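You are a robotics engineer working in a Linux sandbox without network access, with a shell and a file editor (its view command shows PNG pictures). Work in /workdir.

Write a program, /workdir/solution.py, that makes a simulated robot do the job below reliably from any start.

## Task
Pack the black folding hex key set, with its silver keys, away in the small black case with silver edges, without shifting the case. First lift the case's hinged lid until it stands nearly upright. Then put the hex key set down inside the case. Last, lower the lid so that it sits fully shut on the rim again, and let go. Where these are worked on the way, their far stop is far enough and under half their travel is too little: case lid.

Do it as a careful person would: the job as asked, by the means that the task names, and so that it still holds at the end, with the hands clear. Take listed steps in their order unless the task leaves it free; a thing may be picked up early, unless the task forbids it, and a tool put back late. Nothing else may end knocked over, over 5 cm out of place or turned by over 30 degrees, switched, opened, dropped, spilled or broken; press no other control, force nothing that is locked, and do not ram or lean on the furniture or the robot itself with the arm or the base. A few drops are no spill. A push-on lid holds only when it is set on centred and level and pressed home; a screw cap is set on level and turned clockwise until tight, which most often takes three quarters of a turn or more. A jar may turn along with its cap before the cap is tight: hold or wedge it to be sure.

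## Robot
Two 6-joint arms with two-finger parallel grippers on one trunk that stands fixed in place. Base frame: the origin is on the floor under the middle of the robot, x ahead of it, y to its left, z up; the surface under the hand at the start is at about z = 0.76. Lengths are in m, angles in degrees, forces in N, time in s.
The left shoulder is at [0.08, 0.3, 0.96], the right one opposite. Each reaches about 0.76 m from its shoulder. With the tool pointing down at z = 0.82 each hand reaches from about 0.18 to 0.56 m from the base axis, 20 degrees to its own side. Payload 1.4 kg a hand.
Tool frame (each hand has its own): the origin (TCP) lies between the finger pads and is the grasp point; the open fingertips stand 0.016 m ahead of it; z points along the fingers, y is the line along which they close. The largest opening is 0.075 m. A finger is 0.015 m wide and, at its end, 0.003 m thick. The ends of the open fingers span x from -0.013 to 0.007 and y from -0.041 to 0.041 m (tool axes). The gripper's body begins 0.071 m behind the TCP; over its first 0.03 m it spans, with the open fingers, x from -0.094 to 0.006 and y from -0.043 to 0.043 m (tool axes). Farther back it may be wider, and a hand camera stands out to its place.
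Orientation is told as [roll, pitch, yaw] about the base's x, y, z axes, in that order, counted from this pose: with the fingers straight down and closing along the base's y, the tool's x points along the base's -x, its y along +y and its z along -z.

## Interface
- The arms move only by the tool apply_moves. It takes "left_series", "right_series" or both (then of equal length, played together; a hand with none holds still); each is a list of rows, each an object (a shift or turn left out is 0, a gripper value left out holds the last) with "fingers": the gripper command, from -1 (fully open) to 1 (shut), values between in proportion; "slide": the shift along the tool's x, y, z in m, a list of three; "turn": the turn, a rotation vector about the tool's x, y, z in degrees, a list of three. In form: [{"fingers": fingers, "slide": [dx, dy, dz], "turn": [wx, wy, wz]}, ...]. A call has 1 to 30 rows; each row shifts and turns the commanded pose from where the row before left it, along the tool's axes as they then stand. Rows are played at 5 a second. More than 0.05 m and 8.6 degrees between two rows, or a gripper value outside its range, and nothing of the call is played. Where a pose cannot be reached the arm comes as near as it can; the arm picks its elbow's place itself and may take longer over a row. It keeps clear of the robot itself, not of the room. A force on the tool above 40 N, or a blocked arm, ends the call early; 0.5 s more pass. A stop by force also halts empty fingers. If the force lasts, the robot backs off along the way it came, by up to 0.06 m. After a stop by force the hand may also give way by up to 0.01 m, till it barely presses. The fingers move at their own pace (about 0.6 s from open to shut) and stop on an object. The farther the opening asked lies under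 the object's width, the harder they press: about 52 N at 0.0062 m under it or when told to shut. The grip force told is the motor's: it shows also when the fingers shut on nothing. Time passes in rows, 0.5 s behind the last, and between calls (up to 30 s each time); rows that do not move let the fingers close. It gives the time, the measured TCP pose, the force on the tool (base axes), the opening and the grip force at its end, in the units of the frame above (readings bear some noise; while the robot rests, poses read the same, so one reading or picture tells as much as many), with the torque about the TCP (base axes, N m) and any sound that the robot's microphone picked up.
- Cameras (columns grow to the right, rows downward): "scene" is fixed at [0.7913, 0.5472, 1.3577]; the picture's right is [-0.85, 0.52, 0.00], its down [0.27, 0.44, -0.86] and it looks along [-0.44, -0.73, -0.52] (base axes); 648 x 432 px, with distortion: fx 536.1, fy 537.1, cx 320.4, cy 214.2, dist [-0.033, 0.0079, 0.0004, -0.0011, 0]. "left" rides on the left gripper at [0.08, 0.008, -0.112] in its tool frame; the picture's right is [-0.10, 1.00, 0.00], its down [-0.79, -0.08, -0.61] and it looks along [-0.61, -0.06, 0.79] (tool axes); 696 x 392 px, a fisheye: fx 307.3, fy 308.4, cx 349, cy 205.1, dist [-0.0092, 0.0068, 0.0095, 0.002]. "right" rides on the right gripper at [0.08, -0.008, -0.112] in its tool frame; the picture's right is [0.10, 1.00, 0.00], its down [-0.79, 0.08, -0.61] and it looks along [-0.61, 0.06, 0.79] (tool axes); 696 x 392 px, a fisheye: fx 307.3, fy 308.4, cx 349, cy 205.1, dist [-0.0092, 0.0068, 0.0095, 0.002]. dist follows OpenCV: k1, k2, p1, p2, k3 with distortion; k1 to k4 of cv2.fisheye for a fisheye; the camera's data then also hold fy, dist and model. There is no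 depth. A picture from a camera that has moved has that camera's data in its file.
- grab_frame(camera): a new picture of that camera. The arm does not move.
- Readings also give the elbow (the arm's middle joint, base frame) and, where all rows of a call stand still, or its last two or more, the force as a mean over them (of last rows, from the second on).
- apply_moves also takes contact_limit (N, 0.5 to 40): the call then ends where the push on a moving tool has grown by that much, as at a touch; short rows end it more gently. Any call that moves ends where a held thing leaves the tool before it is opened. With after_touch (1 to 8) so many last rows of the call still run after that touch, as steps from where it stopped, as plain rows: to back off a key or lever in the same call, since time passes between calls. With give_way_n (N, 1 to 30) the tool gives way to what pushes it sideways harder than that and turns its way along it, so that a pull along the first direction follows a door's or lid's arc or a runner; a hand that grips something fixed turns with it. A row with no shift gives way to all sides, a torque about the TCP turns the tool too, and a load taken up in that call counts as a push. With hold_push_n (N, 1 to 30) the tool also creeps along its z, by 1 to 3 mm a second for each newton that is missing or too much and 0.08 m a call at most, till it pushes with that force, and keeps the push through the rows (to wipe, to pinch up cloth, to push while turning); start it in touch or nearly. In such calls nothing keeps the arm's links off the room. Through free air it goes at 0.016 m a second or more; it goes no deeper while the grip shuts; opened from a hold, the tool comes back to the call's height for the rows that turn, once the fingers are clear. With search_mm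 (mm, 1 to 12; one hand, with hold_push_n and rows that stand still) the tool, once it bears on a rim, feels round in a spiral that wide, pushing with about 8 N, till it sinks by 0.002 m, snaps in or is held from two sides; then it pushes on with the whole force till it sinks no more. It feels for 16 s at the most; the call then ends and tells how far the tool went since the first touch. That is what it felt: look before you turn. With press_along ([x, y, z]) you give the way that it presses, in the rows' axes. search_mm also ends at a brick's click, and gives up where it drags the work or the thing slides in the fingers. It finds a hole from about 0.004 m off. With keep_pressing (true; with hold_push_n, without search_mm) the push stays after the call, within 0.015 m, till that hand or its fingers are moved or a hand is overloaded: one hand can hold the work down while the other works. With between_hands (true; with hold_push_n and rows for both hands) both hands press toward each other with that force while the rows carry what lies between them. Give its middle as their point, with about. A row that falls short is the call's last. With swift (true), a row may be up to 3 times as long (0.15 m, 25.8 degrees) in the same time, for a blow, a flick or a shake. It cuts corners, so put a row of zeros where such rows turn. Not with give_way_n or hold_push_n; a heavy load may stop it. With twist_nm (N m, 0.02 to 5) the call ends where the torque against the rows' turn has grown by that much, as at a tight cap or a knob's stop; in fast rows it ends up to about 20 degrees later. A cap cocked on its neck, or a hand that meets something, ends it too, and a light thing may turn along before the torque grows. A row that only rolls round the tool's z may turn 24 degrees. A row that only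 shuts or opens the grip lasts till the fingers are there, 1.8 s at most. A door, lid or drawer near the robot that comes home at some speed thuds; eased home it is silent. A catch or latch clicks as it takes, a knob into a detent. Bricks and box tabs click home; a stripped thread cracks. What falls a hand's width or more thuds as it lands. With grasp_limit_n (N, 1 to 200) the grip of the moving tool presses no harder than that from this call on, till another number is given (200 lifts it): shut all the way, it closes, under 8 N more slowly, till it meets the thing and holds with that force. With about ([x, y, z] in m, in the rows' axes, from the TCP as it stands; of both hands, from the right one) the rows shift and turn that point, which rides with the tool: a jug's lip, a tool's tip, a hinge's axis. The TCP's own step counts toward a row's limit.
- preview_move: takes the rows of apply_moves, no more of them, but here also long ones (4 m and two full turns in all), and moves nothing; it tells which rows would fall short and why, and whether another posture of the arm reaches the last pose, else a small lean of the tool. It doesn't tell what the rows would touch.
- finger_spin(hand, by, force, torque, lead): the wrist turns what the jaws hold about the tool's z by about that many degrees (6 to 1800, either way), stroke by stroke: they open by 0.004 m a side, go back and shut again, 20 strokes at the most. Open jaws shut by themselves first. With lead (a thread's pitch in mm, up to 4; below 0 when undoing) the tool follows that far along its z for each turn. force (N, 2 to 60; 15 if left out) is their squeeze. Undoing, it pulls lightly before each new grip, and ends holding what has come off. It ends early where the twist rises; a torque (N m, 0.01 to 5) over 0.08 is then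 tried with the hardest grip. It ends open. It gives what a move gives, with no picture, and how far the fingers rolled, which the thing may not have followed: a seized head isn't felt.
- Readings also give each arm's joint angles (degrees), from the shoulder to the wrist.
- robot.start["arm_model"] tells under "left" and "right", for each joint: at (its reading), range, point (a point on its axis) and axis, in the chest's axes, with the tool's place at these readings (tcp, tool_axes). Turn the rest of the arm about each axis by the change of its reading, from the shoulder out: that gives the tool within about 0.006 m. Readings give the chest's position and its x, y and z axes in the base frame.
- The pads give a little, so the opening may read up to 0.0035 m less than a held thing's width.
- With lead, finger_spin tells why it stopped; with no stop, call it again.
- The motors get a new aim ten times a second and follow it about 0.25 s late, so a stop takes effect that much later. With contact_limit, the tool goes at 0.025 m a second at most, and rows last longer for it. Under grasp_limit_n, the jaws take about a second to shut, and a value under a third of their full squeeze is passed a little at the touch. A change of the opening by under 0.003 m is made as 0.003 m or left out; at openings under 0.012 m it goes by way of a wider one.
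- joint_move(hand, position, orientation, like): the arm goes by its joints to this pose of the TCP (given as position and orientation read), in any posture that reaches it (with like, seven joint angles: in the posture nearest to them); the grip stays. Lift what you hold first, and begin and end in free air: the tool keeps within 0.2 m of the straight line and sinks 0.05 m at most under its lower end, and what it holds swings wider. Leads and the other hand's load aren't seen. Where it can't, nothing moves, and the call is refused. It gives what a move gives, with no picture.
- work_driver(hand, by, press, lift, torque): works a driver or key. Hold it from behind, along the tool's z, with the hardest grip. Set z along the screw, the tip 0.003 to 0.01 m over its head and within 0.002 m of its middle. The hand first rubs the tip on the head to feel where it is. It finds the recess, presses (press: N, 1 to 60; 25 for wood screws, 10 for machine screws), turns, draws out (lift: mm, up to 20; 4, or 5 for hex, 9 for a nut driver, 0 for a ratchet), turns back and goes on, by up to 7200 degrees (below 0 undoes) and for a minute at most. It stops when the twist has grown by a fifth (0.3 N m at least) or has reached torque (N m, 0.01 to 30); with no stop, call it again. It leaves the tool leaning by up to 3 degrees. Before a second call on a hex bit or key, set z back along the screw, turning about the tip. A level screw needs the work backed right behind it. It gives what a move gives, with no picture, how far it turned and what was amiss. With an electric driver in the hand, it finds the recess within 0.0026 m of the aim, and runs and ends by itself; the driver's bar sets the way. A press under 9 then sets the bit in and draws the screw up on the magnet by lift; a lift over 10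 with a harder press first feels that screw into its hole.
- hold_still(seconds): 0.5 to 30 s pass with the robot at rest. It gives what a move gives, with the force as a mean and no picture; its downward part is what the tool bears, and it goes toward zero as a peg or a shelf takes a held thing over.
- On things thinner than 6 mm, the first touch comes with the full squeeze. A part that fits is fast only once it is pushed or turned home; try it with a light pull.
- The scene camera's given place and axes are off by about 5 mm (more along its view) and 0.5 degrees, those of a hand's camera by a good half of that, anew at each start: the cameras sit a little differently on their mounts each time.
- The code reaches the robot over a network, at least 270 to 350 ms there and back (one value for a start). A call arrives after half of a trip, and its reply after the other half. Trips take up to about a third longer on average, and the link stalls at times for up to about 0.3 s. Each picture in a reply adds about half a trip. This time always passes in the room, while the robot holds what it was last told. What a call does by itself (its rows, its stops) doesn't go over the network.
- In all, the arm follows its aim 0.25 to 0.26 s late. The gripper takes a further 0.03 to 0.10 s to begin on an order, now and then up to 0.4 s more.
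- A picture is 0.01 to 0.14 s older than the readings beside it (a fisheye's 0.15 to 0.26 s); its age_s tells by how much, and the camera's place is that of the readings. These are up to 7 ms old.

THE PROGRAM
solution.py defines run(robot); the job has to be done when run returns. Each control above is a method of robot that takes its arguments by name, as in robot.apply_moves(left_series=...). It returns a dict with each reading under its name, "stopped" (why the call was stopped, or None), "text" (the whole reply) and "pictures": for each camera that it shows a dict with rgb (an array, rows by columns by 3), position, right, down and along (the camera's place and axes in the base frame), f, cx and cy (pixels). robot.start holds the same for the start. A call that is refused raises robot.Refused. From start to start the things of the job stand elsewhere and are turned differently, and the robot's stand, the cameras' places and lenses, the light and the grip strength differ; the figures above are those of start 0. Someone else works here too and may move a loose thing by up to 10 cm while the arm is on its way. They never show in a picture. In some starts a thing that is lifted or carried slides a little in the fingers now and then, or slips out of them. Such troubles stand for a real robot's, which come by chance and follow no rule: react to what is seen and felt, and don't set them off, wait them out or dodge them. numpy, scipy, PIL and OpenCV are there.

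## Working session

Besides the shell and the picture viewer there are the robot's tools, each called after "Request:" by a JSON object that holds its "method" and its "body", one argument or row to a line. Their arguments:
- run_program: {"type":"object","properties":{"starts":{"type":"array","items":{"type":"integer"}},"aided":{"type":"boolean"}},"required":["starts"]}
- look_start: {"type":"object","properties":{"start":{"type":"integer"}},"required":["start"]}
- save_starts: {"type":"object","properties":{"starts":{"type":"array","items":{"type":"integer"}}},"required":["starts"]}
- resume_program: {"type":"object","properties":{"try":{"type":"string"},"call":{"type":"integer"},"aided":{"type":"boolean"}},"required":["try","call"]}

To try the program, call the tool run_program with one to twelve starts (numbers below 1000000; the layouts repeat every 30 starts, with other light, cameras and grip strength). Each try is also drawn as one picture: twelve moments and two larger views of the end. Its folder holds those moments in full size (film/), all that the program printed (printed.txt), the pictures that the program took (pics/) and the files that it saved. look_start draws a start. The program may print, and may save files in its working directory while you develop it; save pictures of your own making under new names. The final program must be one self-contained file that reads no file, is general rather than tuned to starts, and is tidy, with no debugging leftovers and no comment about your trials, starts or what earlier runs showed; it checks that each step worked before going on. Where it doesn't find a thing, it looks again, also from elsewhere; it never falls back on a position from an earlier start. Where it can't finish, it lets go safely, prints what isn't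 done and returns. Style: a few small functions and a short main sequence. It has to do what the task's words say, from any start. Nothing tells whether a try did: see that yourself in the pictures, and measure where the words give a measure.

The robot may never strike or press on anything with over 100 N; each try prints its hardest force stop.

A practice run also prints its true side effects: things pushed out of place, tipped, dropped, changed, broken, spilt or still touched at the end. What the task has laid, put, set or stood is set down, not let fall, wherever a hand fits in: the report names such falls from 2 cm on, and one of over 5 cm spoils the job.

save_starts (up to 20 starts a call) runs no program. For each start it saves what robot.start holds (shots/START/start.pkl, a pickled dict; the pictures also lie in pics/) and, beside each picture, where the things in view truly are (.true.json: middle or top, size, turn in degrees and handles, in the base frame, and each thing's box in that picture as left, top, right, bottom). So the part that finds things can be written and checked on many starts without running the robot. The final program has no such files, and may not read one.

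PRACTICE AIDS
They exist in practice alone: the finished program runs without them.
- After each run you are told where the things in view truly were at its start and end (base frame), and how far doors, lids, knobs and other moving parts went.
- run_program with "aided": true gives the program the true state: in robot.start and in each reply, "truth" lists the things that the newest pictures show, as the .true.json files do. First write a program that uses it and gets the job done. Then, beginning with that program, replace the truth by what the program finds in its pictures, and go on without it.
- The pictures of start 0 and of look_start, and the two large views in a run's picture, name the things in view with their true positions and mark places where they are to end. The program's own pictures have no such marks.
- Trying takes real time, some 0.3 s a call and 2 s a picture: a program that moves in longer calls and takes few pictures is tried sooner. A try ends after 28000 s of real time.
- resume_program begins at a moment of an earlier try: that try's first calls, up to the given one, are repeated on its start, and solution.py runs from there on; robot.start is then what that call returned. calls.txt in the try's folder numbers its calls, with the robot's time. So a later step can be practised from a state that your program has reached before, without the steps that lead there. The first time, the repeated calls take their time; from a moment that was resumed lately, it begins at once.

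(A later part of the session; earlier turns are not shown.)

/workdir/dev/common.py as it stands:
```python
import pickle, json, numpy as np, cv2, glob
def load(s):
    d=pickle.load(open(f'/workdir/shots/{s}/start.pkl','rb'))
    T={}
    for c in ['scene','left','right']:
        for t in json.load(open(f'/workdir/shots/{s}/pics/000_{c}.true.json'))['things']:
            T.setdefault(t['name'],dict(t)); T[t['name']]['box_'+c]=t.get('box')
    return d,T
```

```bash
cd /workdir; cat dev/p1.py
```

```text
"""Opens the small case, sets the hex key set down inside it and shuts the lid.

Things are found by fitting edge models to the pictures. Each contact is planned for the hand that reaches it best,
measured again with that hand's camera just before the touch, and checked afterwards.
"""
import cv2
import numpy as np
from numpy.linalg import inv, norm
from scipy.linalg import eigvalsh
from scipy.ndimage import distance_transform_edt, map_coordinates
from scipy.spatial import ConvexHull
from scipy.spatial.transform import Rotation

X, Y, Z = np.eye(3)
TABLE, CLUTTER = 0.76, 0.83
RANDOM = np.random.default_rng(0)


class Setback(Exception):
    """One attempt at a step went wrong; the step can be tried again."""


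class NotFound(Setback):
    """A thing was not seen from any place."""


# ---------------------------------------------------------------- geometry

def unit(v):
    return v / (norm(v, axis=-1, keepdims=True) + 1e-12)


def rot(axis, degrees=1.0):
    v = np.asarray(axis, float) * np.asarray(degrees, float)[..., None]
    return Rotation.from_rotvec(v.reshape(-1, 3), degrees=True).as_matrix().reshape(v.shape + (3,))


def turn_of(R):
    return Rotation.from_matrix(R).as_rotvec(degrees=True)


def frame(R=np.eye(3), p=(0, 0, 0)):
    R, p = np.asarray(R), np.asarray(p)
    T = np.zeros(np.broadcast_shapes(R.shape[:-2], p.shape[:-1]) + (4, 4))
    T[..., :3, :3], T[..., :3, 3], T[..., 3, 3] = R, p, 1
    return T


def shift(p):
    return frame(p=p)


def about(R, point):
    return frame(R, point - R @ point)


def place(T, points):
    return points @ np.swapaxes(T[..., :3, :3], -1, -2) + T[..., None, :3, 3]


def grid(*axes):
    return np.stack(np.meshgrid(*axes, indexing='ij'), -1).reshape(-1, len(axes)).astype(float)


def over(value):
    return np.maximum(value, 0)


def on_top(points):
    return (np.abs(points[..., :2] - [0.525, 0]) < [0.325, 0.45]).all(-1)


def cheapest(cost, low, high, count):
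    """The numbers between low and high with the least cost: random samples, then ever closer ones round the best."""
    low, high = np.array(low, float), np.array(high, float)
    x = RANDOM.uniform(low, high, (count, len(low)))
    for spread in (0.1, 0.06, 0.04, 0.02, 0.01, 0.005, 0):
        costs = np.concatenate([cost(part) for part in np.array_split(x, len(x) // 2000 + 1)])
        best = x[costs.argsort()[:count // 100]]
        noise = RANDOM.normal(0, spread, (20 * len(best), len(low))) * (high - low)
        x = np.r_[best, np.clip(np.repeat(best, 20, 0) + noise, low, high)]
    return costs.min(), best[0]


def around(x, low, high):
    """Narrow bounds round the numbers x, within the wide ones."""
    reach = 0.04 * np.subtract(high, low)
    return np.maximum(x - reach, low), np.minimum(x + reach, high)


# ---------------------------------------------------------------- edge models in pictures

AIR, BLACK, METAL, GREY, HIDDEN = range(5)


class Solid:
    """A convex part: its bounding planes, and points and directions along its edges."""

    def __init__(self, look, *corners):
        corners = np.concatenate(corners)
        self.look, self.planes = look, np.unique(ConvexHull(corners).equations.round(6), axis=0)
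        on = np.abs(corners @ self.planes[:, :3].T + self.planes[:, 3]) < 1e-5
        points, along = [], []
        for i, j in zip(*np.nonzero(np.triu(on.astype(int) @ on.T >= 2, 1))):
            edge = corners[j] - corners[i]
            n = int(norm(edge) / 0.004) + 1
            points += [corners[i] + edge * (k + 0.5) / n for k in range(n)]
            along += [unit(edge)] * n
        self.points, self.along = np.array(points), np.array(along)

    def hit(self, origin, rays):
        """How far along each ray the part is met (9 where it is missed), and how squarely."""
        slope = rays @ self.planes[:, :3].T + 1e-12
        t = -(self.planes[:, :3] @ origin + self.planes[:, 3]) / slope
        enter, leave = np.where(slope < 0, t, 0), np.where(slope > 0, t, 9).min(1)
        face = np.arange(len(rays)), enter.argmax(1)
        return np.where(enter[face] < leave, enter[face], 9), -slope[face] / norm(rays, axis=1)


class Picture:
    """A picture as two planes: red, in which black parts stand out, and red less blue, in which grey ones do."""

    def __init__(self, data):
        self.data = data
        self.pose = frame(np.stack([data[k] for k in ('right', 'down', 'along')], 1), data['position'])
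        rgb = cv2.GaussianBlur(data['rgb'].astype(np.float32), (0, 0), 0.7)
        self.planes = red, warm = np.stack([rgb[..., 0], over(rgb[..., 0] - rgb[..., 2])])
        self.wood = ((warm > 0.25 * red) & (red > 0.5 * np.median(red))).astype(np.float32)

    @property
    def eye(self):
        return self.pose[:3, 3]

    def pixel(self, points):
        x, y, z = np.moveaxis((points - self.eye) @ self.pose[:3, :3], -1, 0)
        c, r = self.data, np.hypot(x, y) + 1e-9
        if c['model'] == 'fisheye':
            a, terms = np.minimum(np.arctan2(r, z), 1.5), c['dist']
        else:
            a, terms = np.minimum(r / np.maximum(z, 1e-6), 1.5), c['dist'][:2]
        scale = a * np.polyval([*terms[::-1], 1], a * a) / r
        return np.stack([c['cx'] + c['f'] * x * scale, c['cy'] + c['fy'] * y * scale], -1)

    def inside(self, uv):
        c = self.data
        framed = ((uv > 3) & (uv < np.array(c['rgb'].shape[1::-1]) - 4)).all(-1)
        return framed & (np.hypot(uv[..., 0] - c['cx'], uv[..., 1] - c['cy']) < 1.08 * c['f'])

    def shows(self, marked, points):
        """Which points fall on marked pixels."""
        uv = self.pixel(points)
        return self.inside(uv) & (map_coordinates(marked, uv.T[::-1], order=0) > 0)

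    def covered(self, points, scene):
        """Which points lie in or behind the solids of a scene."""
        rays = points - self.eye
        return np.any([rays[:, 0] > 9] + [s.hit(place(inv(T), self.eye)[0], rays @ T[:3, :3])[0] < 1 for solids, T in scene for s in solids], 0)

    def value(self, plane, uv, order=1):
        return map_coordinates(self.planes, np.broadcast_arrays(plane, uv[..., 1], uv[..., 0]), order=order, mode='nearest')


class Outline:
    """The edges of a scene, a list of (solids, pose), that show in a picture as a step from dark to light.

    Black faces count unless they are seen so flat that they mirror; grey ones count against the wooden top.
    """

    def __init__(self, pic, scene, count=9999):
        parts = [(g, s, T, inv(T)) for g, (solids, T) in enumerate(scene) for s in solids]
        drawn = [part for part in parts if part[1].look != HIDDEN]
        group = np.concatenate([[g] * len(s.points) for g, s, _, _ in drawn])
        rays = np.concatenate([place(T, s.points) for _, s, T, _ in drawn]) - pic.eye
        along = np.concatenate([s.along @ T[:3, :3].T for _, s, T, _ in drawn])
        reach = norm(rays, axis=1)
        across = unit(np.cross(along, rays)) * reach[:, None] / pic.data['f']
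        fan = np.concatenate([rays + k * across for k in (-1.7, -0.3, 0.3, 1.7, 0)])
        hits = np.array([s.hit(place(back, pic.eye)[0], fan @ back[:3, :3].T) for _, s, _, back in parts])
        first = hits[:, 0].argmin(0)
        (depth, square), first = hits[first, :, np.arange(len(fan))].T.reshape(2, 5, -1), first.reshape(5, -1)
        behind = pic.eye + rays * (TABLE - pic.eye[2]) / np.minimum(rays[:, 2:], -1e-6)
        looks = np.where(depth < 9, np.array([s.look for _, s, _, _ in parts])[first], AIR)[:4]
        black = (looks[1:3] == BLACK).any(0)
        dark = looks == np.where(black, BLACK, GREY)
        shown = (dark[0] == dark[1]) & (dark[1] != dark[2]) & (dark[2] == dark[3])
        shown &= np.where(black, np.where(dark[1], square[0], square[3]) > 0.2, (looks == AIR).any(0) & on_top(behind))
        shown &= (looks != HIDDEN).all(0) & (depth[4] > 1 - 0.002 / reach) & pic.inside(pic.pixel(rays + pic.eye))
        shown &= shown.cumsum() % max(1, shown.sum() // count) == 0
        ends = pic.eye + np.stack([rays, rays + across * np.where(dark[1], 1, -1)[:, None]], 1)
        self.pic, self.plane, self.size = pic, np.where(black, 0, 1)[shown], shown.sum()
        self.local = [place(inv(T), ends[shown & (group == g)].reshape(-1, 3)) for g, (_, T) in enumerate(scene)]

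    def pixels(self, scene):
        """Where the edges lie for other poses of the scene, and the way to their lighter side."""
        uv = self.pic.pixel(np.concatenate([place(T, p) for (_, T), p in zip(scene, self.local) if len(p)], -2))
        return uv[..., ::2, :], unit(uv[..., 1::2, :] - uv[..., ::2, :])

    def contrast(self, scene, *steps):
        uv, normal = self.pixels(scene)
        dark, light = (np.stack([self.pic.value(self.plane, uv + side * k * normal, 0) for k in steps]) for side in (-1, 1))
        return (np.clip((light - dark) / (light + dark + 25), -0.2, 0.5) * self.pic.inside(uv)).mean((0, -1))

    def offsets(self, uv, normal, span):
        """For each edge point: how far along its normal the picture's step lies, and how clear it is."""
        t = np.arange(-span - 2, span + 2.1, 0.5)
        line = self.pic.value(self.plane[:, None], uv[:, None] + t[:, None] * normal[:, None])
        rise, level, t = line[:, 4:] - line[:, :-4], line[:, 4:] + line[:, :-4] + 25, t[3:-3]
        peak = (rise[:, 1:-1] >= rise[:, :-2]) & (rise[:, 1:-1] >= rise[:, 2:])
        clear = np.minimum(rise / level, 0.3)[:, 1:-1] / 0.3 * peak
        n, i = np.arange(len(uv)), (clear * np.exp(-0.7 * (t / span) ** 2)).argmax(1)
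        a, b, c = rise[n, i], rise[n, i + 1], rise[n, i + 2]
        return t[i] + 0.25 * np.clip((a - c) / (a - 2 * b + c - 1e-6), -1, 1), np.clip(clear[n, i] * 2 - 0.4, 0, 1)


def fit(pic, model, prior, sigma, start, spans):
    """Adjusts the numbers of model(numbers) till its edges lie on the picture's. Gives a score, the numbers and the doubt left in them.

    The score is the share of edges found; it is low unless they are found in both directions of the picture.
    """
    x, sigma = np.array(start, float), np.asarray(sigma, float)
    for span in spans:
        edges = Outline(pic, model(x))
        if edges.size < 20:
            return 0.0, x, sigma
        uv, normal = edges.pixels(model(x))
        offset, clear = edges.offsets(uv, normal, span)
        J = ((edges.pixels(model(x + 0.01 * np.diag(sigma)))[0] - uv) * normal).sum(-1).T * 100
        step, pull = np.zeros(len(x)), (prior - x) / np.where(sigma > 0, sigma, np.inf)
        for scale in (0.6, 0.4, 0.3, 0.3):
            w = 0.3 * clear / (1 + ((offset - J @ step) / (scale * span)) ** 2) ** 2
            step = np.linalg.solve(J.T * w @ J + np.eye(len(x)), J.T * w @ offset + pull)
        x += step * sigma
    found = clear * np.exp(-((offset - J @ step) / 1.5) ** 2)
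    ways = normal.T * np.where(edges.plane, 0.4, 1)
    shares = eigvalsh(ways * found @ normal + 0.5 * np.eye(2), ways @ normal + np.eye(2))
    return float(np.sqrt(shares.prod())), x, sigma * np.sqrt(np.diag(inv(J.T * w @ J + np.eye(len(x)))))


def best_fit(pic, model, prior, sigma, starts, spans=(14, 10, 7, 5, 3, 2)):
    return max((fit(pic, model, prior, sigma, x, spans) for x in starts), key=lambda result: result[0])


def peaks(scores, tries, apart, count):
    found = []
    for _ in range(count):
        found.append(tries[scores.argmax()])
        scores = np.where((np.abs(tries - found[-1]) < apart).all(1), -9, scores)
    return found


# ---------------------------------------------------------------- the things
# The case's x runs along the hinge, its y from the front to the hinge; both things have their origin under their middle.

RIM, LID_TOP, FLOOR = 0.09, 0.11, 0.004
HALF = np.array([0.0675, 0.0376])
HINGE = np.array([0, 0.038, RIM])
KEYS_MIDDLE = np.array([0, 0, 0.0095])


def strip(i, j, heights):
    corners = HALF + [(-0.009, 0.0001), (0.0001, -0.009), (0.0018, 0.0018)]
    return Solid(METAL, [(i * x, j * y, z) for x, y in corners for z in heights])


def slab(look, heights, wider=0.0):
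    return Solid(look, grid(*np.outer(HALF + wider, [-1, 1]), heights))


def side_plate(s):
    outline = [(-0.046, 0.003), (-0.043, 0), (0.042, 0), (0.047, 0.005), (0.047, 0.0135), (0.042, 0.0185), (-0.043, 0.0185), (-0.046, 0.0155)]
    return Solid(BLACK, [(x, s * y, z) for x, z in outline for y in (0.0113, 0.0154)])


BODY = [slab(BLACK, (0, RIM + 0.0001))] + [strip(i, j, (0, RIM)) for i in (-1, 1) for j in (-1, 1)]
LID = [slab(BLACK, (RIM - 0.0001, 0.105)), slab(METAL, (0.105, LID_TOP), 0.0003), slab(GREY, (LID_TOP, LID_TOP + 0.0001), 0.0003),
       Solid(GREY, grid((-0.05, -0.03), (-0.0415, -0.0377), (0.1, 0.1127))), strip(-1, -1, (RIM, 0.105)), strip(1, -1, (RIM, 0.105))]
KEYS = [side_plate(-1), side_plate(1), Solid(BLACK, grid((-0.0395, 0.0415), (-0.0144, 0.0144), (0, 0.0025))),
        Solid(METAL, grid([0.0434], (-0.0095, 0.0095), (0.006, 0.0173)), grid([-0.009], [0.0095], (0.0295, 0.0325)),
              grid([-0.029], [-0.0095], (0.02, 0.025)))]


def hinged(angle):
    return about(rot(-X, angle), HINGE)


def rolled(angle):
    """The hex key set as it lies when it is rolled about its long axis."""
    return shift(0.006 * np.abs(np.sin(np.radians(angle)))[..., None] * Z) @ about(rot(X, angle), KEYS_MIDDLE)


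class Thing:
    """What is known of a thing. Its angle is that of the lid, or the roll of the hex key set."""

    def __init__(self, name, parts, size, height, angle_doubt):
        self.name, self.parts, self.size, self.height, self.angle_doubt = name, parts, size, height, angle_doubt
        self.place, self.yaw, self.angle, self.angles, self.may_be = None, 0.0, 0.0, [0], on_top
        self.only_spotted = True  # till a hand's camera has measured it, it may stand the other way round

    @property
    def pose(self):
        return frame(rot(Z, self.yaw), self.place)

    def model(self, error, mask):
        """The scene for the numbers: place (3), yaw, three from which error() makes the camera's error, angle."""
        return lambda x: self.parts(error(x[..., 4:7]) @ frame(rot(Z, x[..., 3]), x[..., :3]), x[..., 7]) + mask

    def search(self, pic, angle, doubt, mask):
        """Tries every place and yaw where the picture shows something black on the wooden top."""
        model, pitch, turn = self.model(lambda v: about(rot(v), pic.eye), mask), 0.003 + 0.025 * self.size, np.eye(8)[3]
        likely = cv2.erode(pic.planes[0], np.ones((int(self.size * 300),) * 2)) < 0.3 * np.median(pic.planes[0]) + 15
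        likely &= cv2.blur(pic.wood, (int(self.size * 1000) + 30,) * 2) > 0.25

        def fitting(x):
            middles = x[:, :3] + 0.3 * self.size * Z
            return pic.shows(likely, middles) & ~pic.covered(middles, mask) & self.may_be(middles)

        def plausible(x):
            body = place(frame(rot(Z, x[3]), x[:3]), self.size * grid(np.linspace(-0.7, 0.7, 5), (-0.25, 0, 0.25), [0.3]))
            return fitting(x[None])[0] and (self.may_be(body) & pic.inside(pic.pixel(body)) & ~pic.covered(body, mask)).mean() > 0.7

        spots = grid(np.arange(0.2, 0.85, pitch), np.arange(-0.45, 0.45, pitch), [TABLE], *[[0]] * 4, [angle])
        spots = spots[fitting(spots)]
        if not len(spots):
            return 0.0, None
        spots[:, 3] = np.degrees(np.arctan2(*(spots[:, :2] - pic.eye[:2]).T[::-1]))
        middle = spots[norm(pic.pixel(spots[:, :3]) - [pic.data['cx'], 0.7 * pic.data['cy']], axis=1).argmin()]
        turns, scores = np.arange(0, 360, 9)[:, None] * turn, []
        for t in turns:
            edges = Outline(pic, model(middle + t), 40)
            scores.append(edges.contrast(model(spots + t), pitch * 550) if edges.size else np.zeros(len(spots)))
        starts = peaks(np.concatenate(scores), np.concatenate(spots + turns[:, None]), [0.02, 0.02, 1, 25, 1, 1, 1, 1], 12)
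        sigma = [0.02, 0.02, 0.002, 15, doubt, doubt, doubt, self.angle_doubt * (angle > 0)]
        results = [fit(pic, model, x, sigma, x, (6, 4, 3, 2)) for s in starts for x in (s, s + 180 * turn)]
        return max(((score * plausible(x), x) for score, x, _ in results), key=lambda result: result[0])
```

```bash
cd /workdir; cat dev/d1.py; cat dev/t42.py; cat dev/rs.py; cat dev/lg.sh; cat dev/sub.py; ls runs | tail -30
```

```text
# ======== debugging wrapper
import pickle, time, traceback
np.set_printoptions(suppress=True,linewidth=200,formatter={'float':lambda v:f'{v:.1f}'})
VIEWS=[];LAST={};FIRST={};LOG=open('log.txt','w')
def log(*a):
    print(f"[{LAST.get('n',0)}]",*a,file=LOG,flush=True)
def draw(pic,scene,size=400,gamma=0.6,span=3,text=''):
    e=Outline(pic,scene)
    if len(e.plane)<2:
        im=cv2.resize(pic.data['rgb'][:,:,::-1].copy(),(size,size));cv2.putText(im,text,(4,14),0,0.5,(255,255,0),1);return im
    uv,normal=e.pixels(scene);off,clear=e.offsets(uv,normal,span)
    m=(uv.min(0)+uv.max(0))/2;S=min(size*0.75/np.ptp(uv,axis=0).max(),5)
    M=np.array([[S,0,size/2-m[0]*S],[0,S,size/2-m[1]*S]])
    im=cv2.warpAffine(pic.data['rgb'][:,:,::-1].copy(),M,(size,size),flags=cv2.INTER_CUBIC)
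    im=(255*(im/255.)**gamma).astype(np.uint8)
    for a,o,c in zip(uv*S+M[:,2],off,clear): cv2.circle(im,tuple(int(round(v)) for v in a),1,(0,255,0) if c>0.5 and abs(o)<1.2 else (255,0,0),-1)
    cv2.putText(im,text,(4,14),0,0.5,(255,255,0),1)
    return im
def sheet():
    ims=list(VIEWS)
    while len(ims)%6: ims.append(ims[0]*0)
    cv2.imwrite('views.png',np.vstack([np.hstack(ims[i:i+6]) for i in range(0,len(ims),6)]))
def tr(n): return LAST.get('truth',{}).get(n)
def state():
    c,l,k=tr('instrument case'),tr('case lid'),tr('folding hex key set')
    if not c or not l: return ''
    f=FIRST.setdefault('c',c)
    s=f"lid {l['now']:.0f} case {((np.array(c['centre'])-f['centre'])*1000@rot(Z,f['yaw']))} y{c['yaw']-f['yaw']:.0f}"
    if k: s+=f" hex {((np.array(k['centre'])-c['centre'])*1000@rot(Z,c['yaw']))+[0,0,45]} y{(k['yaw']-c['yaw']+180)%360-180:.0f} t{k['tilt']}"
    return s
class Spy:
    def __init__(self,robot): self.r=robot;self.start=robot.start;self.Refused=robot.Refused
    def __getattr__(self,n):
        def f(**k):
            try: r=getattr(self.r,n)(**k)
            except self.Refused as e: LAST['n']=LAST.get('n',0)+1;log('REFUSED',n,e);raise
            LAST['n']=LAST.get('n',0)+1
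            if 'truth' in r: LAST.setdefault('truth',{}).update({t['name']:t for t in r['truth']})
            if n!='grab_frame': LAST['reply']=r
            else: LAST['pic']=r['pictures'][k['camera']]
            if r.get('stopped'): log('STOP',r['stopped'])
            if 'short' in r.get('text','') or 'sound' in r.get('text','').lower(): log('TEXT',[l for l in r['text'].split('\n') if 'short' in l or 'sound' in l.lower()])
            return r
        return f
_best_fit=best_fit;FITS=[]
def best_fit(pic,model,*a,**k):
    r=_best_fit(pic,model,*a,**k);FITS.append((r[0],r[1],pic,model(r[1]),a[0]));return r
def shown(tag):
    if not FITS: log(tag,'out of view',state());return
    q,x,pic,model,prior=max(FITS,key=lambda f:f[0]);others=sorted((round(f[0],2) for f in FITS),reverse=True)[1:2];FITS.clear()
    VIEWS.append(draw(pic,model,320,text=f"{LAST['n']} {tag} {q:.2f}"))
    d=(x-prior)*([1e3]*3+[1]*(len(x)-3))
    log(tag,f'q{q:.2f}',d,f'a{x[-1]:.1f}' if len(x)==8 else '',state())
def wrap(cls,name,after):
    old=getattr(cls,name)
    def new(self,*a,**k):
        r=old(self,*a,**k);after(self,r,*a,**k);return r
    setattr(cls,name,new)
LOOKS=[];_look=Hand.look
def _keep(h,t,d,angles,others=()):
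    rec=dict(hand={k:np.copy(v) if isinstance(v,np.ndarray) else v for k,v in vars(h).items() if k not in('robot','way_out')},thing=(t.name,t.place.copy(),t.yaw,t.angle),doubt=d,angles=list(angles),others=[T for _,T in others])
    r=_look(h,t,d,angles,others);rec.update(n=LAST['n'],data={k:v for k,v in LAST['pic'].items() if k!='rgb'},truth=dict(LAST.get('truth',{})),score=r,after=(t.place.copy(),t.yaw,t.angle));LOOKS.append(rec);return r
Hand.look=_keep
wrap(Hand,'look',lambda h,r,t,d,*a,**k:shown(f'{h.name[0]} {t.name[:4]} {d*1000:.0f}'))
wrap(Hand,'look_at_load',lambda h,r:shown(f'{h.name[0]} load'))
wrap(Hand,'grip',lambda h,r,g,**k:log(h.name[0],'grip',g,k,'->',h.gap,state()))
wrap(Hand,'move',lambda h,r,T,*a,**k:log('  move',(h.pose()-T)[:3,3]*1000,f'{h.gap*1000:.1f}',np.array(LAST['reply'][h.name+'_force']),state()))
wrap(Bench,'travel',lambda b,r,h,q:log(h.name[0],'travel',q.round(),(h.read-q).round(1),f'OUT {b.top.outside(h.pose()[:3,3])*1e3:.0f}' if h.load is not None else ''))
def _searched(t,r,pic,angle,doubt,mask):
    log('search',t.name,angle,f'q{r[0]:.2f}',None if r[1] is None else r[1]*[1e3,1e3,1e3,1,1,1,1,1])
    if r[1] is not None: VIEWS.append(draw(pic,t.model(lambda v:about(rot(v),pic.eye),mask)(r[1]),320,text=f"{LAST['n']} search {r[0]:.2f}"))
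wrap(Thing,'search',_searched)
_plan_lid=plan_lid
def plan_lid(*a):
    w=_plan_lid(*a)
    if w: log('plan',w.kind,w.hand.name,f'{w.cost:.1f}',w.goal,w.numbers*[1,1,1,1,1,1e3])
    return w
_plan_pick=plan_pick
def plan_pick(h,k,c):
    r=_plan_pick(h,k,c);log('pickplan',r[2].name,f'{r[0]:.1f}',r[1]*[1e3,1,1,1,1,1,1,1e3,1e3]);return r
_plan_regrasp=plan_regrasp
def plan_regrasp(*a):
    r=_plan_regrasp(*a);log('regrasp',f'{r[0]:.1f}',r[1].name,r[2]*[1e3,1,1,1,1e3,1e3,1]);return r
_placing=placing
def placing(case,load,x):
    r=_placing(case,load,x)
    if len(x)==1:
        L=inv(case.pose)@r[0][0]@load;s=f"{x[0]*[1,1,1,1e3,1e3]} low {place(L,KEYS_POINTS)[:,2].min()*1e3:.0f} mid {place(L,KEYS_MIDDLE)[0]*1e3}"
        if LAST.get('pl')!=s: log('placing',s);LAST['pl']=s
    return r
JL=[]
def _jl(kind):
    def f(h,r,*a,**k): JL.append((h.name,kind,h.aim.copy(),h.read.copy(),np.array(a[0][-1] if kind=='f' else a[0]),np.r_[LAST['reply'][h.name+'_force'],LAST['reply'][h.name+'_wrist_torque']],h.gap,h.load is not None))
    return f
wrap(Hand,'follow',_jl('f'));wrap(Hand,'jump',_jl('j'))
_print=print
def print(*a,**k):
    if 'file' not in k: log('SAY',*a)
    if 'file' in k or 'not done' in str(a[0]) or 'Trace' in str(a[0]) or 'File' in str(a[0]): _print(*a,**k)
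_run=run
def run(robot):
    try: _run(Spy(robot))
    except Exception: print(traceback.format_exc()[-600:])
    log('end',state());sheet();pickle.dump(JL,open('joints.pkl','wb'));pickle.dump(LOOKS,open('looks.pkl','wb'))
from drop import *
from common import load as ld
for s in map(int,sys.argv[1:]):
    hands,case,keys=setup(s);case.angle=86
    for h in hands: h.offsets=SAG
    def rep(tag):
        c,x,h=plan_pick(hands,keys,case);load=held(0,x);down,above,pc=placing(case,load,x[None,4:]);T=inv(case.pose)@down[0]
        print(s,tag,h.name[0],f'{c:.1f} {pc[0]:.1f} low {place(T@load,KEYS_POINTS)[:,2].min()*1e3:.0f}',(x*[1e3,1,1,1,1,1,1,1e3,1e3]).round().astype(int),trial(T,load),flush=True);return c
    if rep('')>12:
        c,h,x,lying=plan_regrasp(hands,keys,case,Top(Picture(ld(s)[0]['pictures']['scene']),keys));keys.place,keys.yaw=lying[:3,3],x[6];rep(f'   staged {c:.1f}')
# short summary of runs: strokes, messages, placing and end
import sys,re,subprocess
for f in sys.argv[1:]:
    s=subprocess.run(['python3','/workdir/dev/sl.py',f],capture_output=True,text=True).stdout.strip().split('\n')
    print(s[0],'|'.join(x.strip() for x in s[1:-1]));L=open(f+'/log.txt').read().split('\n');pl=''
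    for i,l in enumerate(L):
        if 'placing' in l: pl=l
        if re.search('SAY (?!opening|shutting)|REFUSED|TEXT|regrasp',l): print('   ',l[:130])
        if 'grip 0.039' in l:
            b=re.search('lid .*',L[i-1]);a=re.search('lid .*',l);print('   ',pl,'\n       before',b and b[0],'\n       after ',a and a[0])
    print('   ',s[-1])
#!/bin/bash
# lg.sh run from to [keep case]
if [ -z "$4" ]; then F='s/lid [0-9-]* case \[[^]]*\] y[0-9-]*//'; else F='s/ hex \[.*//'; fi
grep -v "search" $1/log.txt | awk -F'[][]' -v a=$2 -v b=$3 '$2>=a && $2<=b' | sed "$F" | cut -c1-${W:-150}
def sub(f,*pairs):
    s=open('/workdir/dev/'+f).read()
    for a,b in pairs:
        assert s.count(a)==1,(f,a,s.count(a))
        s=s.replace(a,b)
    open('/workdir/dev/'+f,'w').write(s)
021_start8
022_start25
022_start8
023_start20
023_start25
023_start8
024_start25
025_start17
025_start23
025_start26
025_start38
025_start55
026_start63
026_start68
026_start69
026_start71
026_start75
026_start77
026_start80
026_start83
026_start85
026_start86
027_start61
027_start64
027_start69
027_start70
027_start72
027_start77
027_start85
027_start88
```

```bash
cd /workdir; mkdir -p dev/old/027; cp dev/p[1-4].py dev/d1.py dev/old/027/; grep -n "pickplan\|regrasp\|SAY\|grip" runs/027_start88/log.txt | cut -c1-170 | head -30; echo; grep -n "pickplan\|regrasp\|SAY\|grip" runs/027_start72/log.txt | cut -c1-170 | head -50; cat dev/drop.py | head -60
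```

```text
4:[5] l grip 0.075 {} -> 0.0749 lid -0 case [0.0 0.0 0.0] y0 hex [146.4 115.6 10.0] y-112 t0
7:[9] l grip 0.034 {} -> 0.0336 lid -0 case [0.0 0.0 0.0] y0 hex [146.4 115.6 10.0] y-112 t0
15:[21] l grip 0 {'force': 4.5} -> 0.0198 lid -0 case [0.0 0.0 0.0] y0 hex [146.4 115.6 10.0] y-112 t0
31:[36] SAY opening the lid: stopped in row 9 (left hand): the held thing left the tool; the commanded pose is now the measured one
33:[37] SAY opening the lid: stopped in row 1 (left hand): the held thing left the tool; the commanded pose is now the measured one
35:[37] r grip 0.075 {} -> 0.0749 lid 71 case [-7.3 2.1 0.0] y-1 hex [151.7 116.2 10.0] y-111 t0
38:[42] r grip 0 {} -> 0.0 lid 71 case [-7.3 2.1 0.0] y-1 hex [151.7 116.2 10.0] y-111 t0
52:[59] pickplan left 69.2 [-28.8 -42.6 0.7 19.9 0.5 -36.9 -9.6 -8.9 -8.4]
53:[61] regrasp 53.9 left [-35.0 -45.7 0.6 20.0 -246.3 -400.0 -6.6]
54:[62] l grip 0.075 {} -> 0.0749 lid 88 case [-7.3 2.1 0.0] y-1 hex [151.7 116.2 10.0] y-111 t0
57:[65] pickplan left 55.0 [-35.0 -45.5 0.4 20.0 -3.7 -33.6 -5.9 -6.9 6.2]
58:[66] l grip 0.05 {} -> 0.0499 lid 88 case [-7.3 2.1 0.0] y-1 hex [151.7 116.2 10.0] y-111 t0
66:[82] l grip 0 {} -> 0.0029 lid 88 case [-7.3 2.1 0.0] y-1 hex [172.1 106.6 16.0] y-109 t22
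67:[82] SAY putting the hex key set in: the fingers missed the hex key set
69:[83] pickplan left 43.7 [-22.1 -45.6 0.4 20.0 -0.9 -39.0 -6.8 -9.7 -7.6]
70:[87] regrasp 31.9 left [-32.1 -44.6 0.7 20.0 -250.0 -400.0 -46.7]
71:[88] l grip 0.075 {} -> 0.0749 lid 88 case [-7.3 2.1 0.0] y-1 hex [-98.4 447.4 -708.0] y136 t114
92:[126] SAY putting the hex key set in: the hex key set was not found
93:[126] pickplan left 49.6 [-33.6 -45.4 0.5 20.0 -3.2 -41.1 0.3 6.3 -11.6]
94:[128] regrasp 25.8 left [-29.3 -44.1 0.6 20.0 -250.0 -396.0 -15.8]
95:[128] l grip 0.075 {} -> 0.0749 lid 88 case [-7.3 2.1 0.0] y-1 hex [-85.4 428.4 -745.0] y118 t90
116:[166] SAY putting the hex key set in: the hex key set was not found
117:[166] pickplan left 53.1 [-28.6 -45.7 0.6 20.0 -7.2 -25.8 -9.2 -0.1 -0.7]
118:[168] regrasp 31.4 left [-34.5 -44.9 0.3 20.0 -250.0 -399.7 -46.8]
119:[168] l grip 0.075 {} -> 0.0749 lid 88 case [-7.3 2.1 0.0] y-1 hex [-85.4 428.4 -745.0] y118 t90
140:[206] SAY putting the hex key set in: the hex key set was not found
141:[207] SAY not done: putting the hex key set in, shutting the lid

4:[5] l grip 0.075 {} -> 0.0749 lid -0 case [0.0 0.0 0.0] y0 hex [-83.4 -99.0 10.0] y-28 t0
7:[9] l grip 0.034 {} -> 0.0336 lid -0 case [0.0 0.0 0.0] y0 hex [-83.4 -99.0 10.0] y-28 t0
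15:[21] l grip 0 {'force': 4.5} -> 0.0196 lid 0 case [1.4 2.8 0.0] y-1 hex [-83.1 -103.3 10.0] y-27 t0
28:[34] l grip 0.034 {} -> 0.0336 lid 47 case [0.0 1.4 0.0] y0 hex [-83.4 -100.4 10.0] y-28 t0
33:[41] l grip 0.075 {} -> 0.0749 lid 47 case [0.0 1.4 0.0] y0 hex [-83.4 -100.4 10.0] y-28 t0
36:[45] l grip 0 {} -> 0.0 lid 47 case [0.0 1.4 0.0] y0 hex [-83.4 -100.4 10.0] y-28 t0
54:[70] pickplan right 5.2 [-34.8 -17.1 -0.6 -6.8 0.7 41.3 14.6 -3.0 0.9]
55:[70] r grip 0.075 {} -> 0.0749 lid 88 case [0.0 1.4 0.0] y0 hex [-83.4 -100.4 10.0] y-28 t0
58:[74] pickplan right 5.1 [-35.0 -6.2 -0.7 -1.6 -2.3 35.9 14.3 -2.2 -1.1]
59:[75] r grip 0.05 {} -> 0.05 lid 88 case [0.0 1.4 0.0] y0 hex [-83.4 -100.4 10.0] y-28 t0
67:[88] r grip 0 {} -> 0.0304 lid 88 case [0.0 1.4 0.0] y0 hex [-82.7 -99.7 11.0] y-28 t1
72:[94] SAY putting the hex key set in: stopped (right hand): the held thing left the tool; the commanded pose is now the measured one
77:[97] pickplan right 6.0 [-32.6 -9.1 -0.1 -0.5 3.0 29.5 104.3 6.8 3.8]
78:[98] r grip 0.075 {} -> 0.0749 lid 88 case [0.7 2.1 0.0] y0 hex [-102.5 -55.9 11.0] y-147 t177
81:[101] pickplan right 6.0 [-29.6 -14.8 -0.2 -4.3 2.2 48.4 -79.0 10.3 -1.7]
82:[102] r grip 0.05 {} -> 0.05 lid 88 case [0.7 2.1 0.0] y0 hex [-102.5 -55.9 11.0] y-147 t177
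87:[109] SAY putting the hex key set in: the hex key set was not clearly seen from close by
89:[110] pickplan right 7.9 [-31.8 -4.6 -0.1 4.4 -4.4 31.1 -76.6 1.6 -3.1]
90:[111] r grip 0.075 {} -> 0.0749 lid 88 case [0.7 2.1 0.0] y0 hex [-102.5 -55.9 11.0] y-147 t177
93:[114] pickplan right 4.7 [-30.0 -27.6 -0.5 3.2 7.4 50.0 -77.5 9.6 -0.2]
94:[115] r grip 0.05 {} -> 0.05 lid 88 case [0.7 2.1 0.0] y0 hex [-102.5 -55.9 11.0] y-147 t177
102:[128] r grip 0 {} -> 0.0304 lid 88 case [2.1 2.1 0.0] y0 hex [-103.9 -60.1 12.0] y-147 t177
126:[160] r grip 0.039 {} -> 0.0395 lid 88 case [21.9 -0.7 0.0] y10 hex [-0.3 2.2 15.0] y173 t179
134:[165] r grip 0.075 {} -> 0.0749 lid 88 case [21.9 -0.7 0.0] y10 hex [-0.3 2.2 15.0] y173 t179
137:[169] r grip 0 {} -> 0.0 lid 88 case [21.9 -0.7 0.0] y10 hex [-0.3 2.2 15.0] y173 t179
# own rough model of the set falling into the case (case frame)
from t9 import *
import mujoco
def mesh(n,pts): return f'<mesh name="{n}" vertex="{" ".join(f"{v:.5f}" for v in np.ravel(pts))}"/>'
def build(mu):
    A=[];F={}
    for s in(-1,1):
        tip = grid((0.0073, -0.0042), (0, s * 0.0025), [0.0135]);mid = grid((0.0078, -0.033), (s * 0.0003, s * 0.0069), [-0.015]);top=grid((0.0085, -0.075), (s * 0.0008, s * 0.0216), [-0.052])
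        A+=[mesh(f'a{s}',np.r_[tip,mid]),mesh(f'b{s}',np.r_[mid,top])]
        F[s]=f'<body mocap="true"><geom type="mesh" mesh="a{s}" friction="1.2"/><geom type="mesh" mesh="b{s}" friction="1"/></body>'
        o=[(-0.046, 0.003), (-0.043, 0), (0.042, 0), (0.047, 0.005), (0.047, 0.0135), (0.042, 0.0185), (-0.043, 0.0185), (-0.046, 0.0155)]
        A.append(mesh(f's{s}',[(x, s * y, z) for x, z in o for y in (0.0113, 0.0154)]))
    A.append(mesh('k',np.r_[grid([0.0434], (-0.0095, 0.0095), (0.006, 0.0173)), grid([-0.009], [0.0095], (0.0295, 0.0325)),grid([-0.029], [-0.0095], (0.02, 0.025))]))
    W=''.join(f'<geom type="box" pos="{p}" size="{s}"/>' for p,s in[('0 0 -0.006','.0675 .0376 .01'),('.0655 0 .045','.002 .0376 .045'),('-.0655 0 .045','.002 .0376 .045'),('0 .0356 .045','.0675 .002 .045'),('0 -.0356 .045','.0675 .002 .045'),('.003 .048 .128','.0675 .01 .0376')])
    x=f'''<mujoco><option timestep="0.001" cone="elliptic" impratio="5"/><default><geom friction="{mu}" solref="0.006 1"/></default><asset>{"".join(A)}</asset><worldbody><geom type="plane" size="1 1 1"/>{W}{F[-1]}{F[1]}
<body><freejoint/><geom type="mesh" mesh="s-1" mass=".015"/><geom type="mesh" mesh="s1" mass=".015"/><geom type="box" pos="0.001 0 .00125" size=".0405 .0144 .00125" mass=".01"/><geom type="mesh" mesh="k" mass=".05"/></body></worldbody></mujoco>'''
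    m=mujoco.MjModel.from_xml_string(x);return m,mujoco.MjData(m)
MS=[build(mu) for mu in(0.4,0.7,1.0)]
quat=lambda R:Rotation.from_matrix(R).as_quat()[[3,0,1,2]]
def drop(T,load,k=1,gap=RELEASE_GAP):
    """T: tool in the case's frame. Gives the top of the set at the end (9 if outside)."""
    m,d=MS[k];mujoco.mj_resetData(m,d);L=T@load;d.qpos[:3]=L[:3,3];d.qpos[3:]=quat(L[:3,:3])
    for t in np.arange(0,2.0,0.004):
        g=min(0.0316+0.1*t,gap)
        for i,s in enumerate((-1,1)): d.mocap_pos[i]=T[:3,3]+s*g/2*T[:3,1]+Z*0.08*max(t-0.8,0);d.mocap_quat[i]=quat(T[:3,:3]) if t==0 else d.mocap_quat[i]
        mujoco.mj_step(m,d,4)
        if t>0.3 and abs(d.qvel).max()<0.002 and d.qpos[2]<0.03: break
    L=frame(Rotation.from_quat(d.qpos[3:][[1,2,3,0]]).as_matrix(),d.qpos[:3]);P=place(L,KEYS_POINTS)
    return P[:,2].max() if (abs(place(L,KEYS_MIDDLE)[0,:2])<HALF).all() else 9
def trial(T,load,n=24,sp=0.003,sa=2,gap=RELEASE_GAP):
    o=[]
    for i in range(n):
        E=shift(RANDOM.normal(0,sp,3))@about(rot(RANDOM.normal(0,sa,3)),T[:3,3])
        o.append(drop(E@T,about(rot(Y,RANDOM.normal(0,3)),0.007*Z)@load,i%3,gap))
    o=np.array(o);return f'flat {(o<0.05).mean():.2f} lean {((o>=0.05)&(o<0.088)).mean():.2f} block {((o>=0.088)&(o<9)).mean():.2f} out {(o==9).mean():.2f}'
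if __name__=='__main__':
  for s in map(int,sys.argv[1:]):
    hands,case,keys=setup(s);case.angle=86
    for h in hands: h.offsets=SAG
    for rep in range(2):
        c,x,h=plan_pick(hands,keys,case);load=held(0,x);down,above,pc=placing(case,load,x[None,4:]);T=inv(case.pose)@down[0]
        print(s,h.name[0],f'{c:.1f} low {place(T@load,KEYS_POINTS)[:,2].min()*1e3:.0f}',(x*[1e3,1,1,1,1,1,1,1e3,1e3]).round().astype(int),trial(T,load),flush=True)
```

```bash
cd /workdir/dev; export OMP_NUM_THREADS=1 OPENBLAS_NUM_THREADS=1; (time python3 t42.py $(seq 0 14) > /tmp/a.txt) 2>/tmp/ta.txt & python3 t42.py $(seq 15 29) > /tmp/b.txt; wait; cat /tmp/a.txt /tmp/b.txt | cut -c1-150; cat /tmp/ta.txt
```

```text
0  r 6.5 5.7 low 29 [ 31  39  -1   4   3 -22  16   1   1] flat 1.00 lean 0.00 block 0.00 out 0.00
1  l 5.8 4.0 low 13 [-33  -5   0  10   1  48  11   4  -1] flat 0.92 lean 0.08 block 0.00 out 0.00
2  r 7.9 7.5 low 23 [ 31 -17   1   3   2 -45  11  -4   2] flat 0.96 lean 0.04 block 0.00 out 0.00
3  r 3.7 3.4 low 6 [ 35  11   1  -2 179 -49 -18   6   5] flat 0.96 lean 0.04 block 0.00 out 0.00
4  l 13.1 9.5 low 34 [ 33 -20   0 -13   8 -35  32  -1   1] flat 0.79 lean 0.21 block 0.00 out 0.00
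4    staged 9.4 r 4.4 3.2 low 6 [-35  -8   0  -6   3  50  15   8   5] flat 0.79 lean 0.21 block 0.00 out 0.00
5  r 4.3 2.8 low 8 [-35 -19  -1  -9 176  45 -16 -14   2] flat 1.00 lean 0.00 block 0.00 out 0.00
6  r 4.8 3.8 low 23 [-35 -25   1   6 175  25 -14   4   3] flat 1.00 lean 0.00 block 0.00 out 0.00
7  l 8.5 7.8 low 27 [-30  21   0  -5 183  38 -11  -9   4] flat 1.00 lean 0.00 block 0.00 out 0.00
8  l 37.3 33.9 low 107 [-34  29  -1 -11  17  50 -13  14  -2] flat 1.00 lean 0.00 block 0.00 out 0.00
8    staged 35.6 l 36.9 35.5 low 114 [-34  37  -1   4  14  46 -14  12  -3] flat 0.75 lean 0.12 block 0.12 out 0.00
9  l 50.6 47.6 low 138 [  3 -42   1   9 199 -48  11   7   1] flat 0.88 lean 0.12 block 0.00 out 0.00
9    staged 12.0 r 11.2 10.6 low 30 [-30  16   0   3 169  48 -17 -13  -1] flat 0.96 lean 0.04 block 0.00 out 0.00
10  r 12.4 11.8 low 46 [ 35 -37   1   3   2 -29   4   1  -8] flat 1.00 lean 0.00 block 0.00 out 0.00
10    staged 14.5 r 12.0 9.9 low 32 [-28  17  -1  10 184  46  -3 -15  -7] flat 1.00 lean 0.00 block 0.00 out 0.00
11  l 9.6 9.1 low 29 [ 35 -20   0  -1 171 -46 -17  10  -2] flat 1.00 lean 0.00 block 0.00 out 0.00
12  r 4.4 4.1 low 19 [-35 -12  -1  -2   2  35  14   8   0] flat 1.00 lean 0.00 block 0.00 out 0.00
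13  l 10.0 8.0 low 37 [ 35 -33   1  10   7 -21  10   6   2] flat 1.00 lean 0.00 block 0.00 out 0.00
14  l 10.9 9.3 low 47 [ 28 -36   0  -7   8 -14   9   4   0] flat 1.00 lean 0.00 block 0.00 out 0.00
15  l 10.2 9.7 low 40 [ 29 -32   0  -4 172 -29 -10  -1  -1] flat 1.00 lean 0.00 block 0.00 out 0.00
16  l 3.7 3.3 low 12 [ 35  11   1   2   0 -48  15  -6   0] flat 0.88 lean 0.12 block 0.00 out 0.00
17  l 17.8 12.0 low 47 [ 34 -33   0  17   7 -24  35   6   1] flat 0.62 lean 0.38 block 0.00 out 0.00
17    staged 56.7 l 13.2 12.1 low 27 [-32  10   0  -2 191  50 -33 -12  -1] flat 0.79 lean 0.21 block 0.00 out 0.00
18  r 10.3 7.9 low 33 [-35  32  -1  11 187  31  -9  -3  -3] flat 1.00 lean 0.00 block 0.00 out 0.00
19  r 7.4 6.9 low 16 [ 35 -13   1  -3   7 -47  10   0   2] flat 0.75 lean 0.25 block 0.00 out 0.00
20  r 25.7 23.0 low 83 [-33 -40   0   9   0 -30   0  -7  -7] flat 1.00 lean 0.00 block 0.00 out 0.00
20    staged 27.0 r 24.5 21.9 low 81 [-32 -44   0   5  -2 -25   3 -10  -5] flat 1.00 lean 0.00 block 0.00 out 0.00
21  r 5.2 4.8 low 27 [ 35  32   0  -3  -5 -22   9   0   1] flat 1.00 lean 0.00 block 0.00 out 0.00
22  r 8.0 7.5 low 46 [  7 -14   0  -5 177   6 -12  -2   3] flat 1.00 lean 0.00 block 0.00 out 0.00
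23  l 48.9 44.9 low 118 [ 22 -35   1 -13 -20 -50 -13 -16  -2] flat 0.96 lean 0.00 block 0.04 out 0.00
23    staged 34.8 r 31.4 29.9 low 102 [ 34  40   0   2 178  37   2 -11  -8] flat 1.00 lean 0.00 block 0.00 out 0.00
24  l 11.3 10.6 low 56 [28 39 -1  2  3 -4 19  2  2] flat 1.00 lean 0.00 block 0.00 out 0.00
25  r 33.7 32.3 low 110 [-31  33  -1   7 179  47  10 -11  -7] flat 1.00 lean 0.00 block 0.00 out 0.00
25    staged 32.6 r 32.5 31.2 low 106 [ 35 -28   1   8  -6 -46 -12  -6  -4] flat 0.96 lean 0.04 block 0.00 out 0.00
26  r 9.7 8.7 low 52 [ 5 23 -1 -6 -2  2 12 -1  3] flat 1.00 lean 0.00 block 0.00 out 0.00
27  l 8.0 5.8 low 18 [ 34 -12   1 -10 176 -48  -9   5  -2] flat 0.96 lean 0.04 block 0.00 out 0.00
28  l 45.7 34.0 low 106 [-30 -45   1  19  -3 -36  -5  -6 -10] flat 1.00 lean 0.00 block 0.00 out 0.00
28    staged 26.7 r 9.6 7.9 low 26 [-35  17  -1   8 182  50  -6 -14  -7] flat 1.00 lean 0.00 block 0.00 out 0.00
29  r 5.8 3.9 low 18 [-21 -36   0  10   6  34  10  -1   1] flat 0.96 lean 0.04 block 0.00 out 0.00

real	1m6.407s
user	1m5.576s
sys	0m0.077s
```

```bash
cd /workdir; W=170 dev/lg.sh runs/027_start88 59 90; echo; W=170 dev/lg.sh runs/027_start72 86 135 | cut -c1-140
```

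```text
[59] r case 12 q0.80 [-0.3 4.3 1.5 -0.1 -0.1 0.7 0.3 32.0] a87.0  hex [151.7 116.2 10.0] y-111 t0
[59] pickplan left 69.2 [-28.8 -42.6 0.7 19.9 0.5 -36.9 -9.6 -8.9 -8.4]
[61] regrasp 53.9 left [-35.0 -45.7 0.6 20.0 -246.3 -400.0 -6.6]
[62] l grip 0.075 {} -> 0.0749  hex [151.7 116.2 10.0] y-111 t0
[63] l travel [-2.0 55.0 31.0 49.0 -18.0 62.0] [0.3 -0.4 0.1 -0.2 0.1 -0.3] 
[65] l hex  12 q0.77 [-11.1 -15.0 -2.2 -1.1 -0.9 -0.5 -0.3 0.0] a0.0  hex [151.7 116.2 10.0] y-111 t0
[65] pickplan left 55.0 [-35.0 -45.5 0.4 20.0 -3.7 -33.6 -5.9 -6.9 6.2]
[66] l grip 0.05 {} -> 0.0499  hex [151.7 116.2 10.0] y-111 t0
[69] l travel [1.0 73.0 17.0 42.0 -37.0 71.0] [-0.2 -1.0 1.1 -0.6 0.4 -0.0] 
[71] l hex  3 q0.80 [0.0 3.6 -0.9 0.1 -0.2 -0.2 0.1 0.0] a0.0  hex [151.7 116.2 10.0] y-111 t0
[73]   move [-3.9 -1.8 -14.9] 49.9 [12.6 0.0 -1.8]  hex [151.7 116.2 10.0] y-111 t0
[75] l hex  3 q0.72 [-0.5 -1.3 0.5 -0.2 0.0 0.1 -0.2 0.0] a0.0  hex [151.7 116.2 10.0] y-111 t0
[77]   move [-1.7 -0.1 -5.2] 49.9 [-12.0 -0.9 0.7]  hex [151.7 116.2 10.0] y-111 t0
[79] l hex  3 q0.77 [-0.5 -0.5 -0.2 0.1 -0.1 -0.0 0.1 0.0] a0.0  hex [151.7 116.2 10.0] y-111 t0
[81]   move [2.4 2.3 0.7] 49.9 [-15.9 -2.3 1.4]  hex [151.7 116.2 10.0] y-111 t0
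[82] l grip 0 {} -> 0.0029  hex [172.1 106.6 16.0] y-109 t22
[82] SAY putting the hex key set in: the fingers missed the hex key set
[83]   move [-2.6 0.7 1.0] 2.9 [-11.8 0.2 -3.3]  hex [165.8 111.6 59.0] y-109 t20
[83] pickplan left 43.7 [-22.1 -45.6 0.4 20.0 -0.9 -39.0 -6.8 -9.7 -7.6]
[87] regrasp 31.9 left [-32.1 -44.6 0.7 20.0 -250.0 -400.0 -46.7]
[88] l grip 0.075 {} -> 0.0749  hex [-98.4 447.4 -708.0] y136 t114
[89] l travel [-2.0 55.0 33.0 48.0 -20.0 51.0] [0.2 -0.9 0.8 -1.0 0.5 -0.4] 

[86] r hex  3 q0.65 [0.4 -0.2 -0.1 -0.0 0.0 -0.1 -0.0 0.0] a0.0  hex [-83.4 -100.4 10.0] y-28 t0
[87]   move [-0.4 0.8 -0.9] 50.0 [0.0 -0.5 1.2]  hex [-83.4 -100.4 10.0] y-28 t0
[88] r grip 0 {} -> 0.0304  hex [-82.7 -99.7 11.0] y-28 t1
[90]   move [1.3 -0.0 -1.6] 30.4 [-2.1 0.0 -3.2]  hex [-83.4 -97.6 63.0] y-28 t1
[93] r load q0.72 [-0.3 -0.2 -0.6 0.8 1.0 0.2]   hex [-83.4 -97.6 64.0] y-27 t2
[93] placing [1.7 40.6 13.6 3.7 3.3] low 12 mid [3.7 3.3 51.8]
[94] STOP stopped (right hand): the held thing left the tool; the commanded pose is now the measured one
[94] SAY putting the hex key set in: stopped (right hand): the held thing left the tool; the commanded pose is now the measured one
[97] pickplan right 6.0 [-32.6 -9.1 -0.1 -0.5 3.0 29.5 104.3 6.8 3.8]
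[98] r grip 0.075 {} -> 0.0749  hex [-102.5 -55.9 11.0] y-147 t177
[99] r travel [28.0 33.0 69.0 62.0 2.0 -37.0] [-0.1 -0.7 0.8 -0.6 -0.4 0.4] 
[101] r hex  12 q0.64 [-0.8 -9.8 -0.1 1.8 0.1 0.1 0.4 0.0] a-90.0  hex [-102.5 -55.9 11.0] y-147 t177
[101] pickplan right 6.0 [-29.6 -14.8 -0.2 -4.3 2.2 48.4 -79.0 10.3 -1.7]
[102] r grip 0.05 {} -> 0.05  hex [-102.5 -55.9 11.0] y-147 t177
[103] r travel [33.0 54.0 49.0 75.0 -7.0 -42.0] [-0.1 -0.3 0.1 0.1 0.4 0.2] 
[105] r hex  3 q0.47 [0.8 2.0 0.2 -0.1 0.1 0.0 -0.1 0.0] a-90.0  hex [-102.5 -55.9 11.0] y-147 t177
[107]   move [2.5 1.3 1.1] 50.0 [-0.3 -0.4 -2.3]  hex [-102.5 -55.9 11.0] y-147 t177
[109] r hex  3 q0.41 [9.7 -1.4 0.3 0.0 -0.4 1.0 0.3 0.0] a-90.0  hex [-102.5 -55.9 11.0] y-147 t177
[109] SAY putting the hex key set in: the hex key set was not clearly seen from close by
[110]   move [-1.6 -0.8 0.5] 50.0 [-0.2 0.4 -1.1]  hex [-102.5 -55.9 11.0] y-147 t177
[110] pickplan right 7.9 [-31.8 -4.6 -0.1 4.4 -4.4 31.1 -76.6 1.6 -3.1]
[111] r grip 0.075 {} -> 0.0749  hex [-102.5 -55.9 11.0] y-147 t177
[112] r travel [28.0 31.0 72.0 60.0 2.0 -42.0] [0.2 0.5 -0.3 0.1 -0.4 0.2] 
[114] r hex  12 q0.64 [-0.8 -3.7 -0.0 0.3 -0.0 0.0 0.1 0.0] a-90.0  hex [-102.5 -55.9 11.0] y-147 t177
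[114] pickplan right 4.7 [-30.0 -27.6 -0.5 3.2 7.4 50.0 -77.5 9.6 -0.2]
[115] r grip 0.05 {} -> 0.05  hex [-102.5 -55.9 11.0] y-147 t177
[116] r travel [37.0 61.0 41.0 82.0 -19.0 -34.0] [-0.0 -0.5 1.0 -0.8 0.4 -0.3] 
[118] r hex  3 q0.56 [0.1 5.0 0.2 0.1 0.4 0.2 0.1 0.0] a-90.0  hex [-102.5 -55.9 11.0] y-147 t177
[119]   move [0.7 0.1 -0.7] 50.0 [-4.8 -4.5 2.1]  hex [-102.5 -55.9 11.0] y-147 t177
[121] r hex  3 q0.54 [-0.6 1.2 0.1 0.0 0.2 -0.0 0.0 0.0] a-90.0  hex [-102.5 -55.9 11.0] y-147 t177
[123]   move [2.2 1.7 3.9] 50.0 [4.9 3.9 -2.1]  hex [-102.5 -55.9 11.0] y-147 t177
[125] r hex  3 q0.52 [0.3 0.2 0.0 0.0 0.0 0.0 0.0 0.0] a-90.0  hex [-102.5 -55.9 11.0] y-147 t177
[127]   move [0.4 -0.2 0.6] 50.0 [-2.5 -1.7 -0.9]  hex [-102.5 -55.9 11.0] y-147 t177
[128] r grip 0 {} -> 0.0304  hex [-103.9 -60.1 12.0] y-147 t177
[130]   move [1.5 3.7 -4.9] 30.4 [6.5 6.4 -2.8]  hex [-100.4 -60.8 53.0] y-147 t177
[133] r load q0.38 [0.5 0.9 -4.5 -1.0 -13.8 1.5]   hex [-100.4 -60.8 53.0] y-147 t177
[133] placing [6.0 49.8 -77.2 8.9 -1.5] low 10 mid [8.9 -1.5 56.0]
[134] r travel [24.0 -4.0 89.0 67.0 10.0 -7.0] [0.1 0.8 -0.3 0.4 -0.3 -0.4] OUT 0
```

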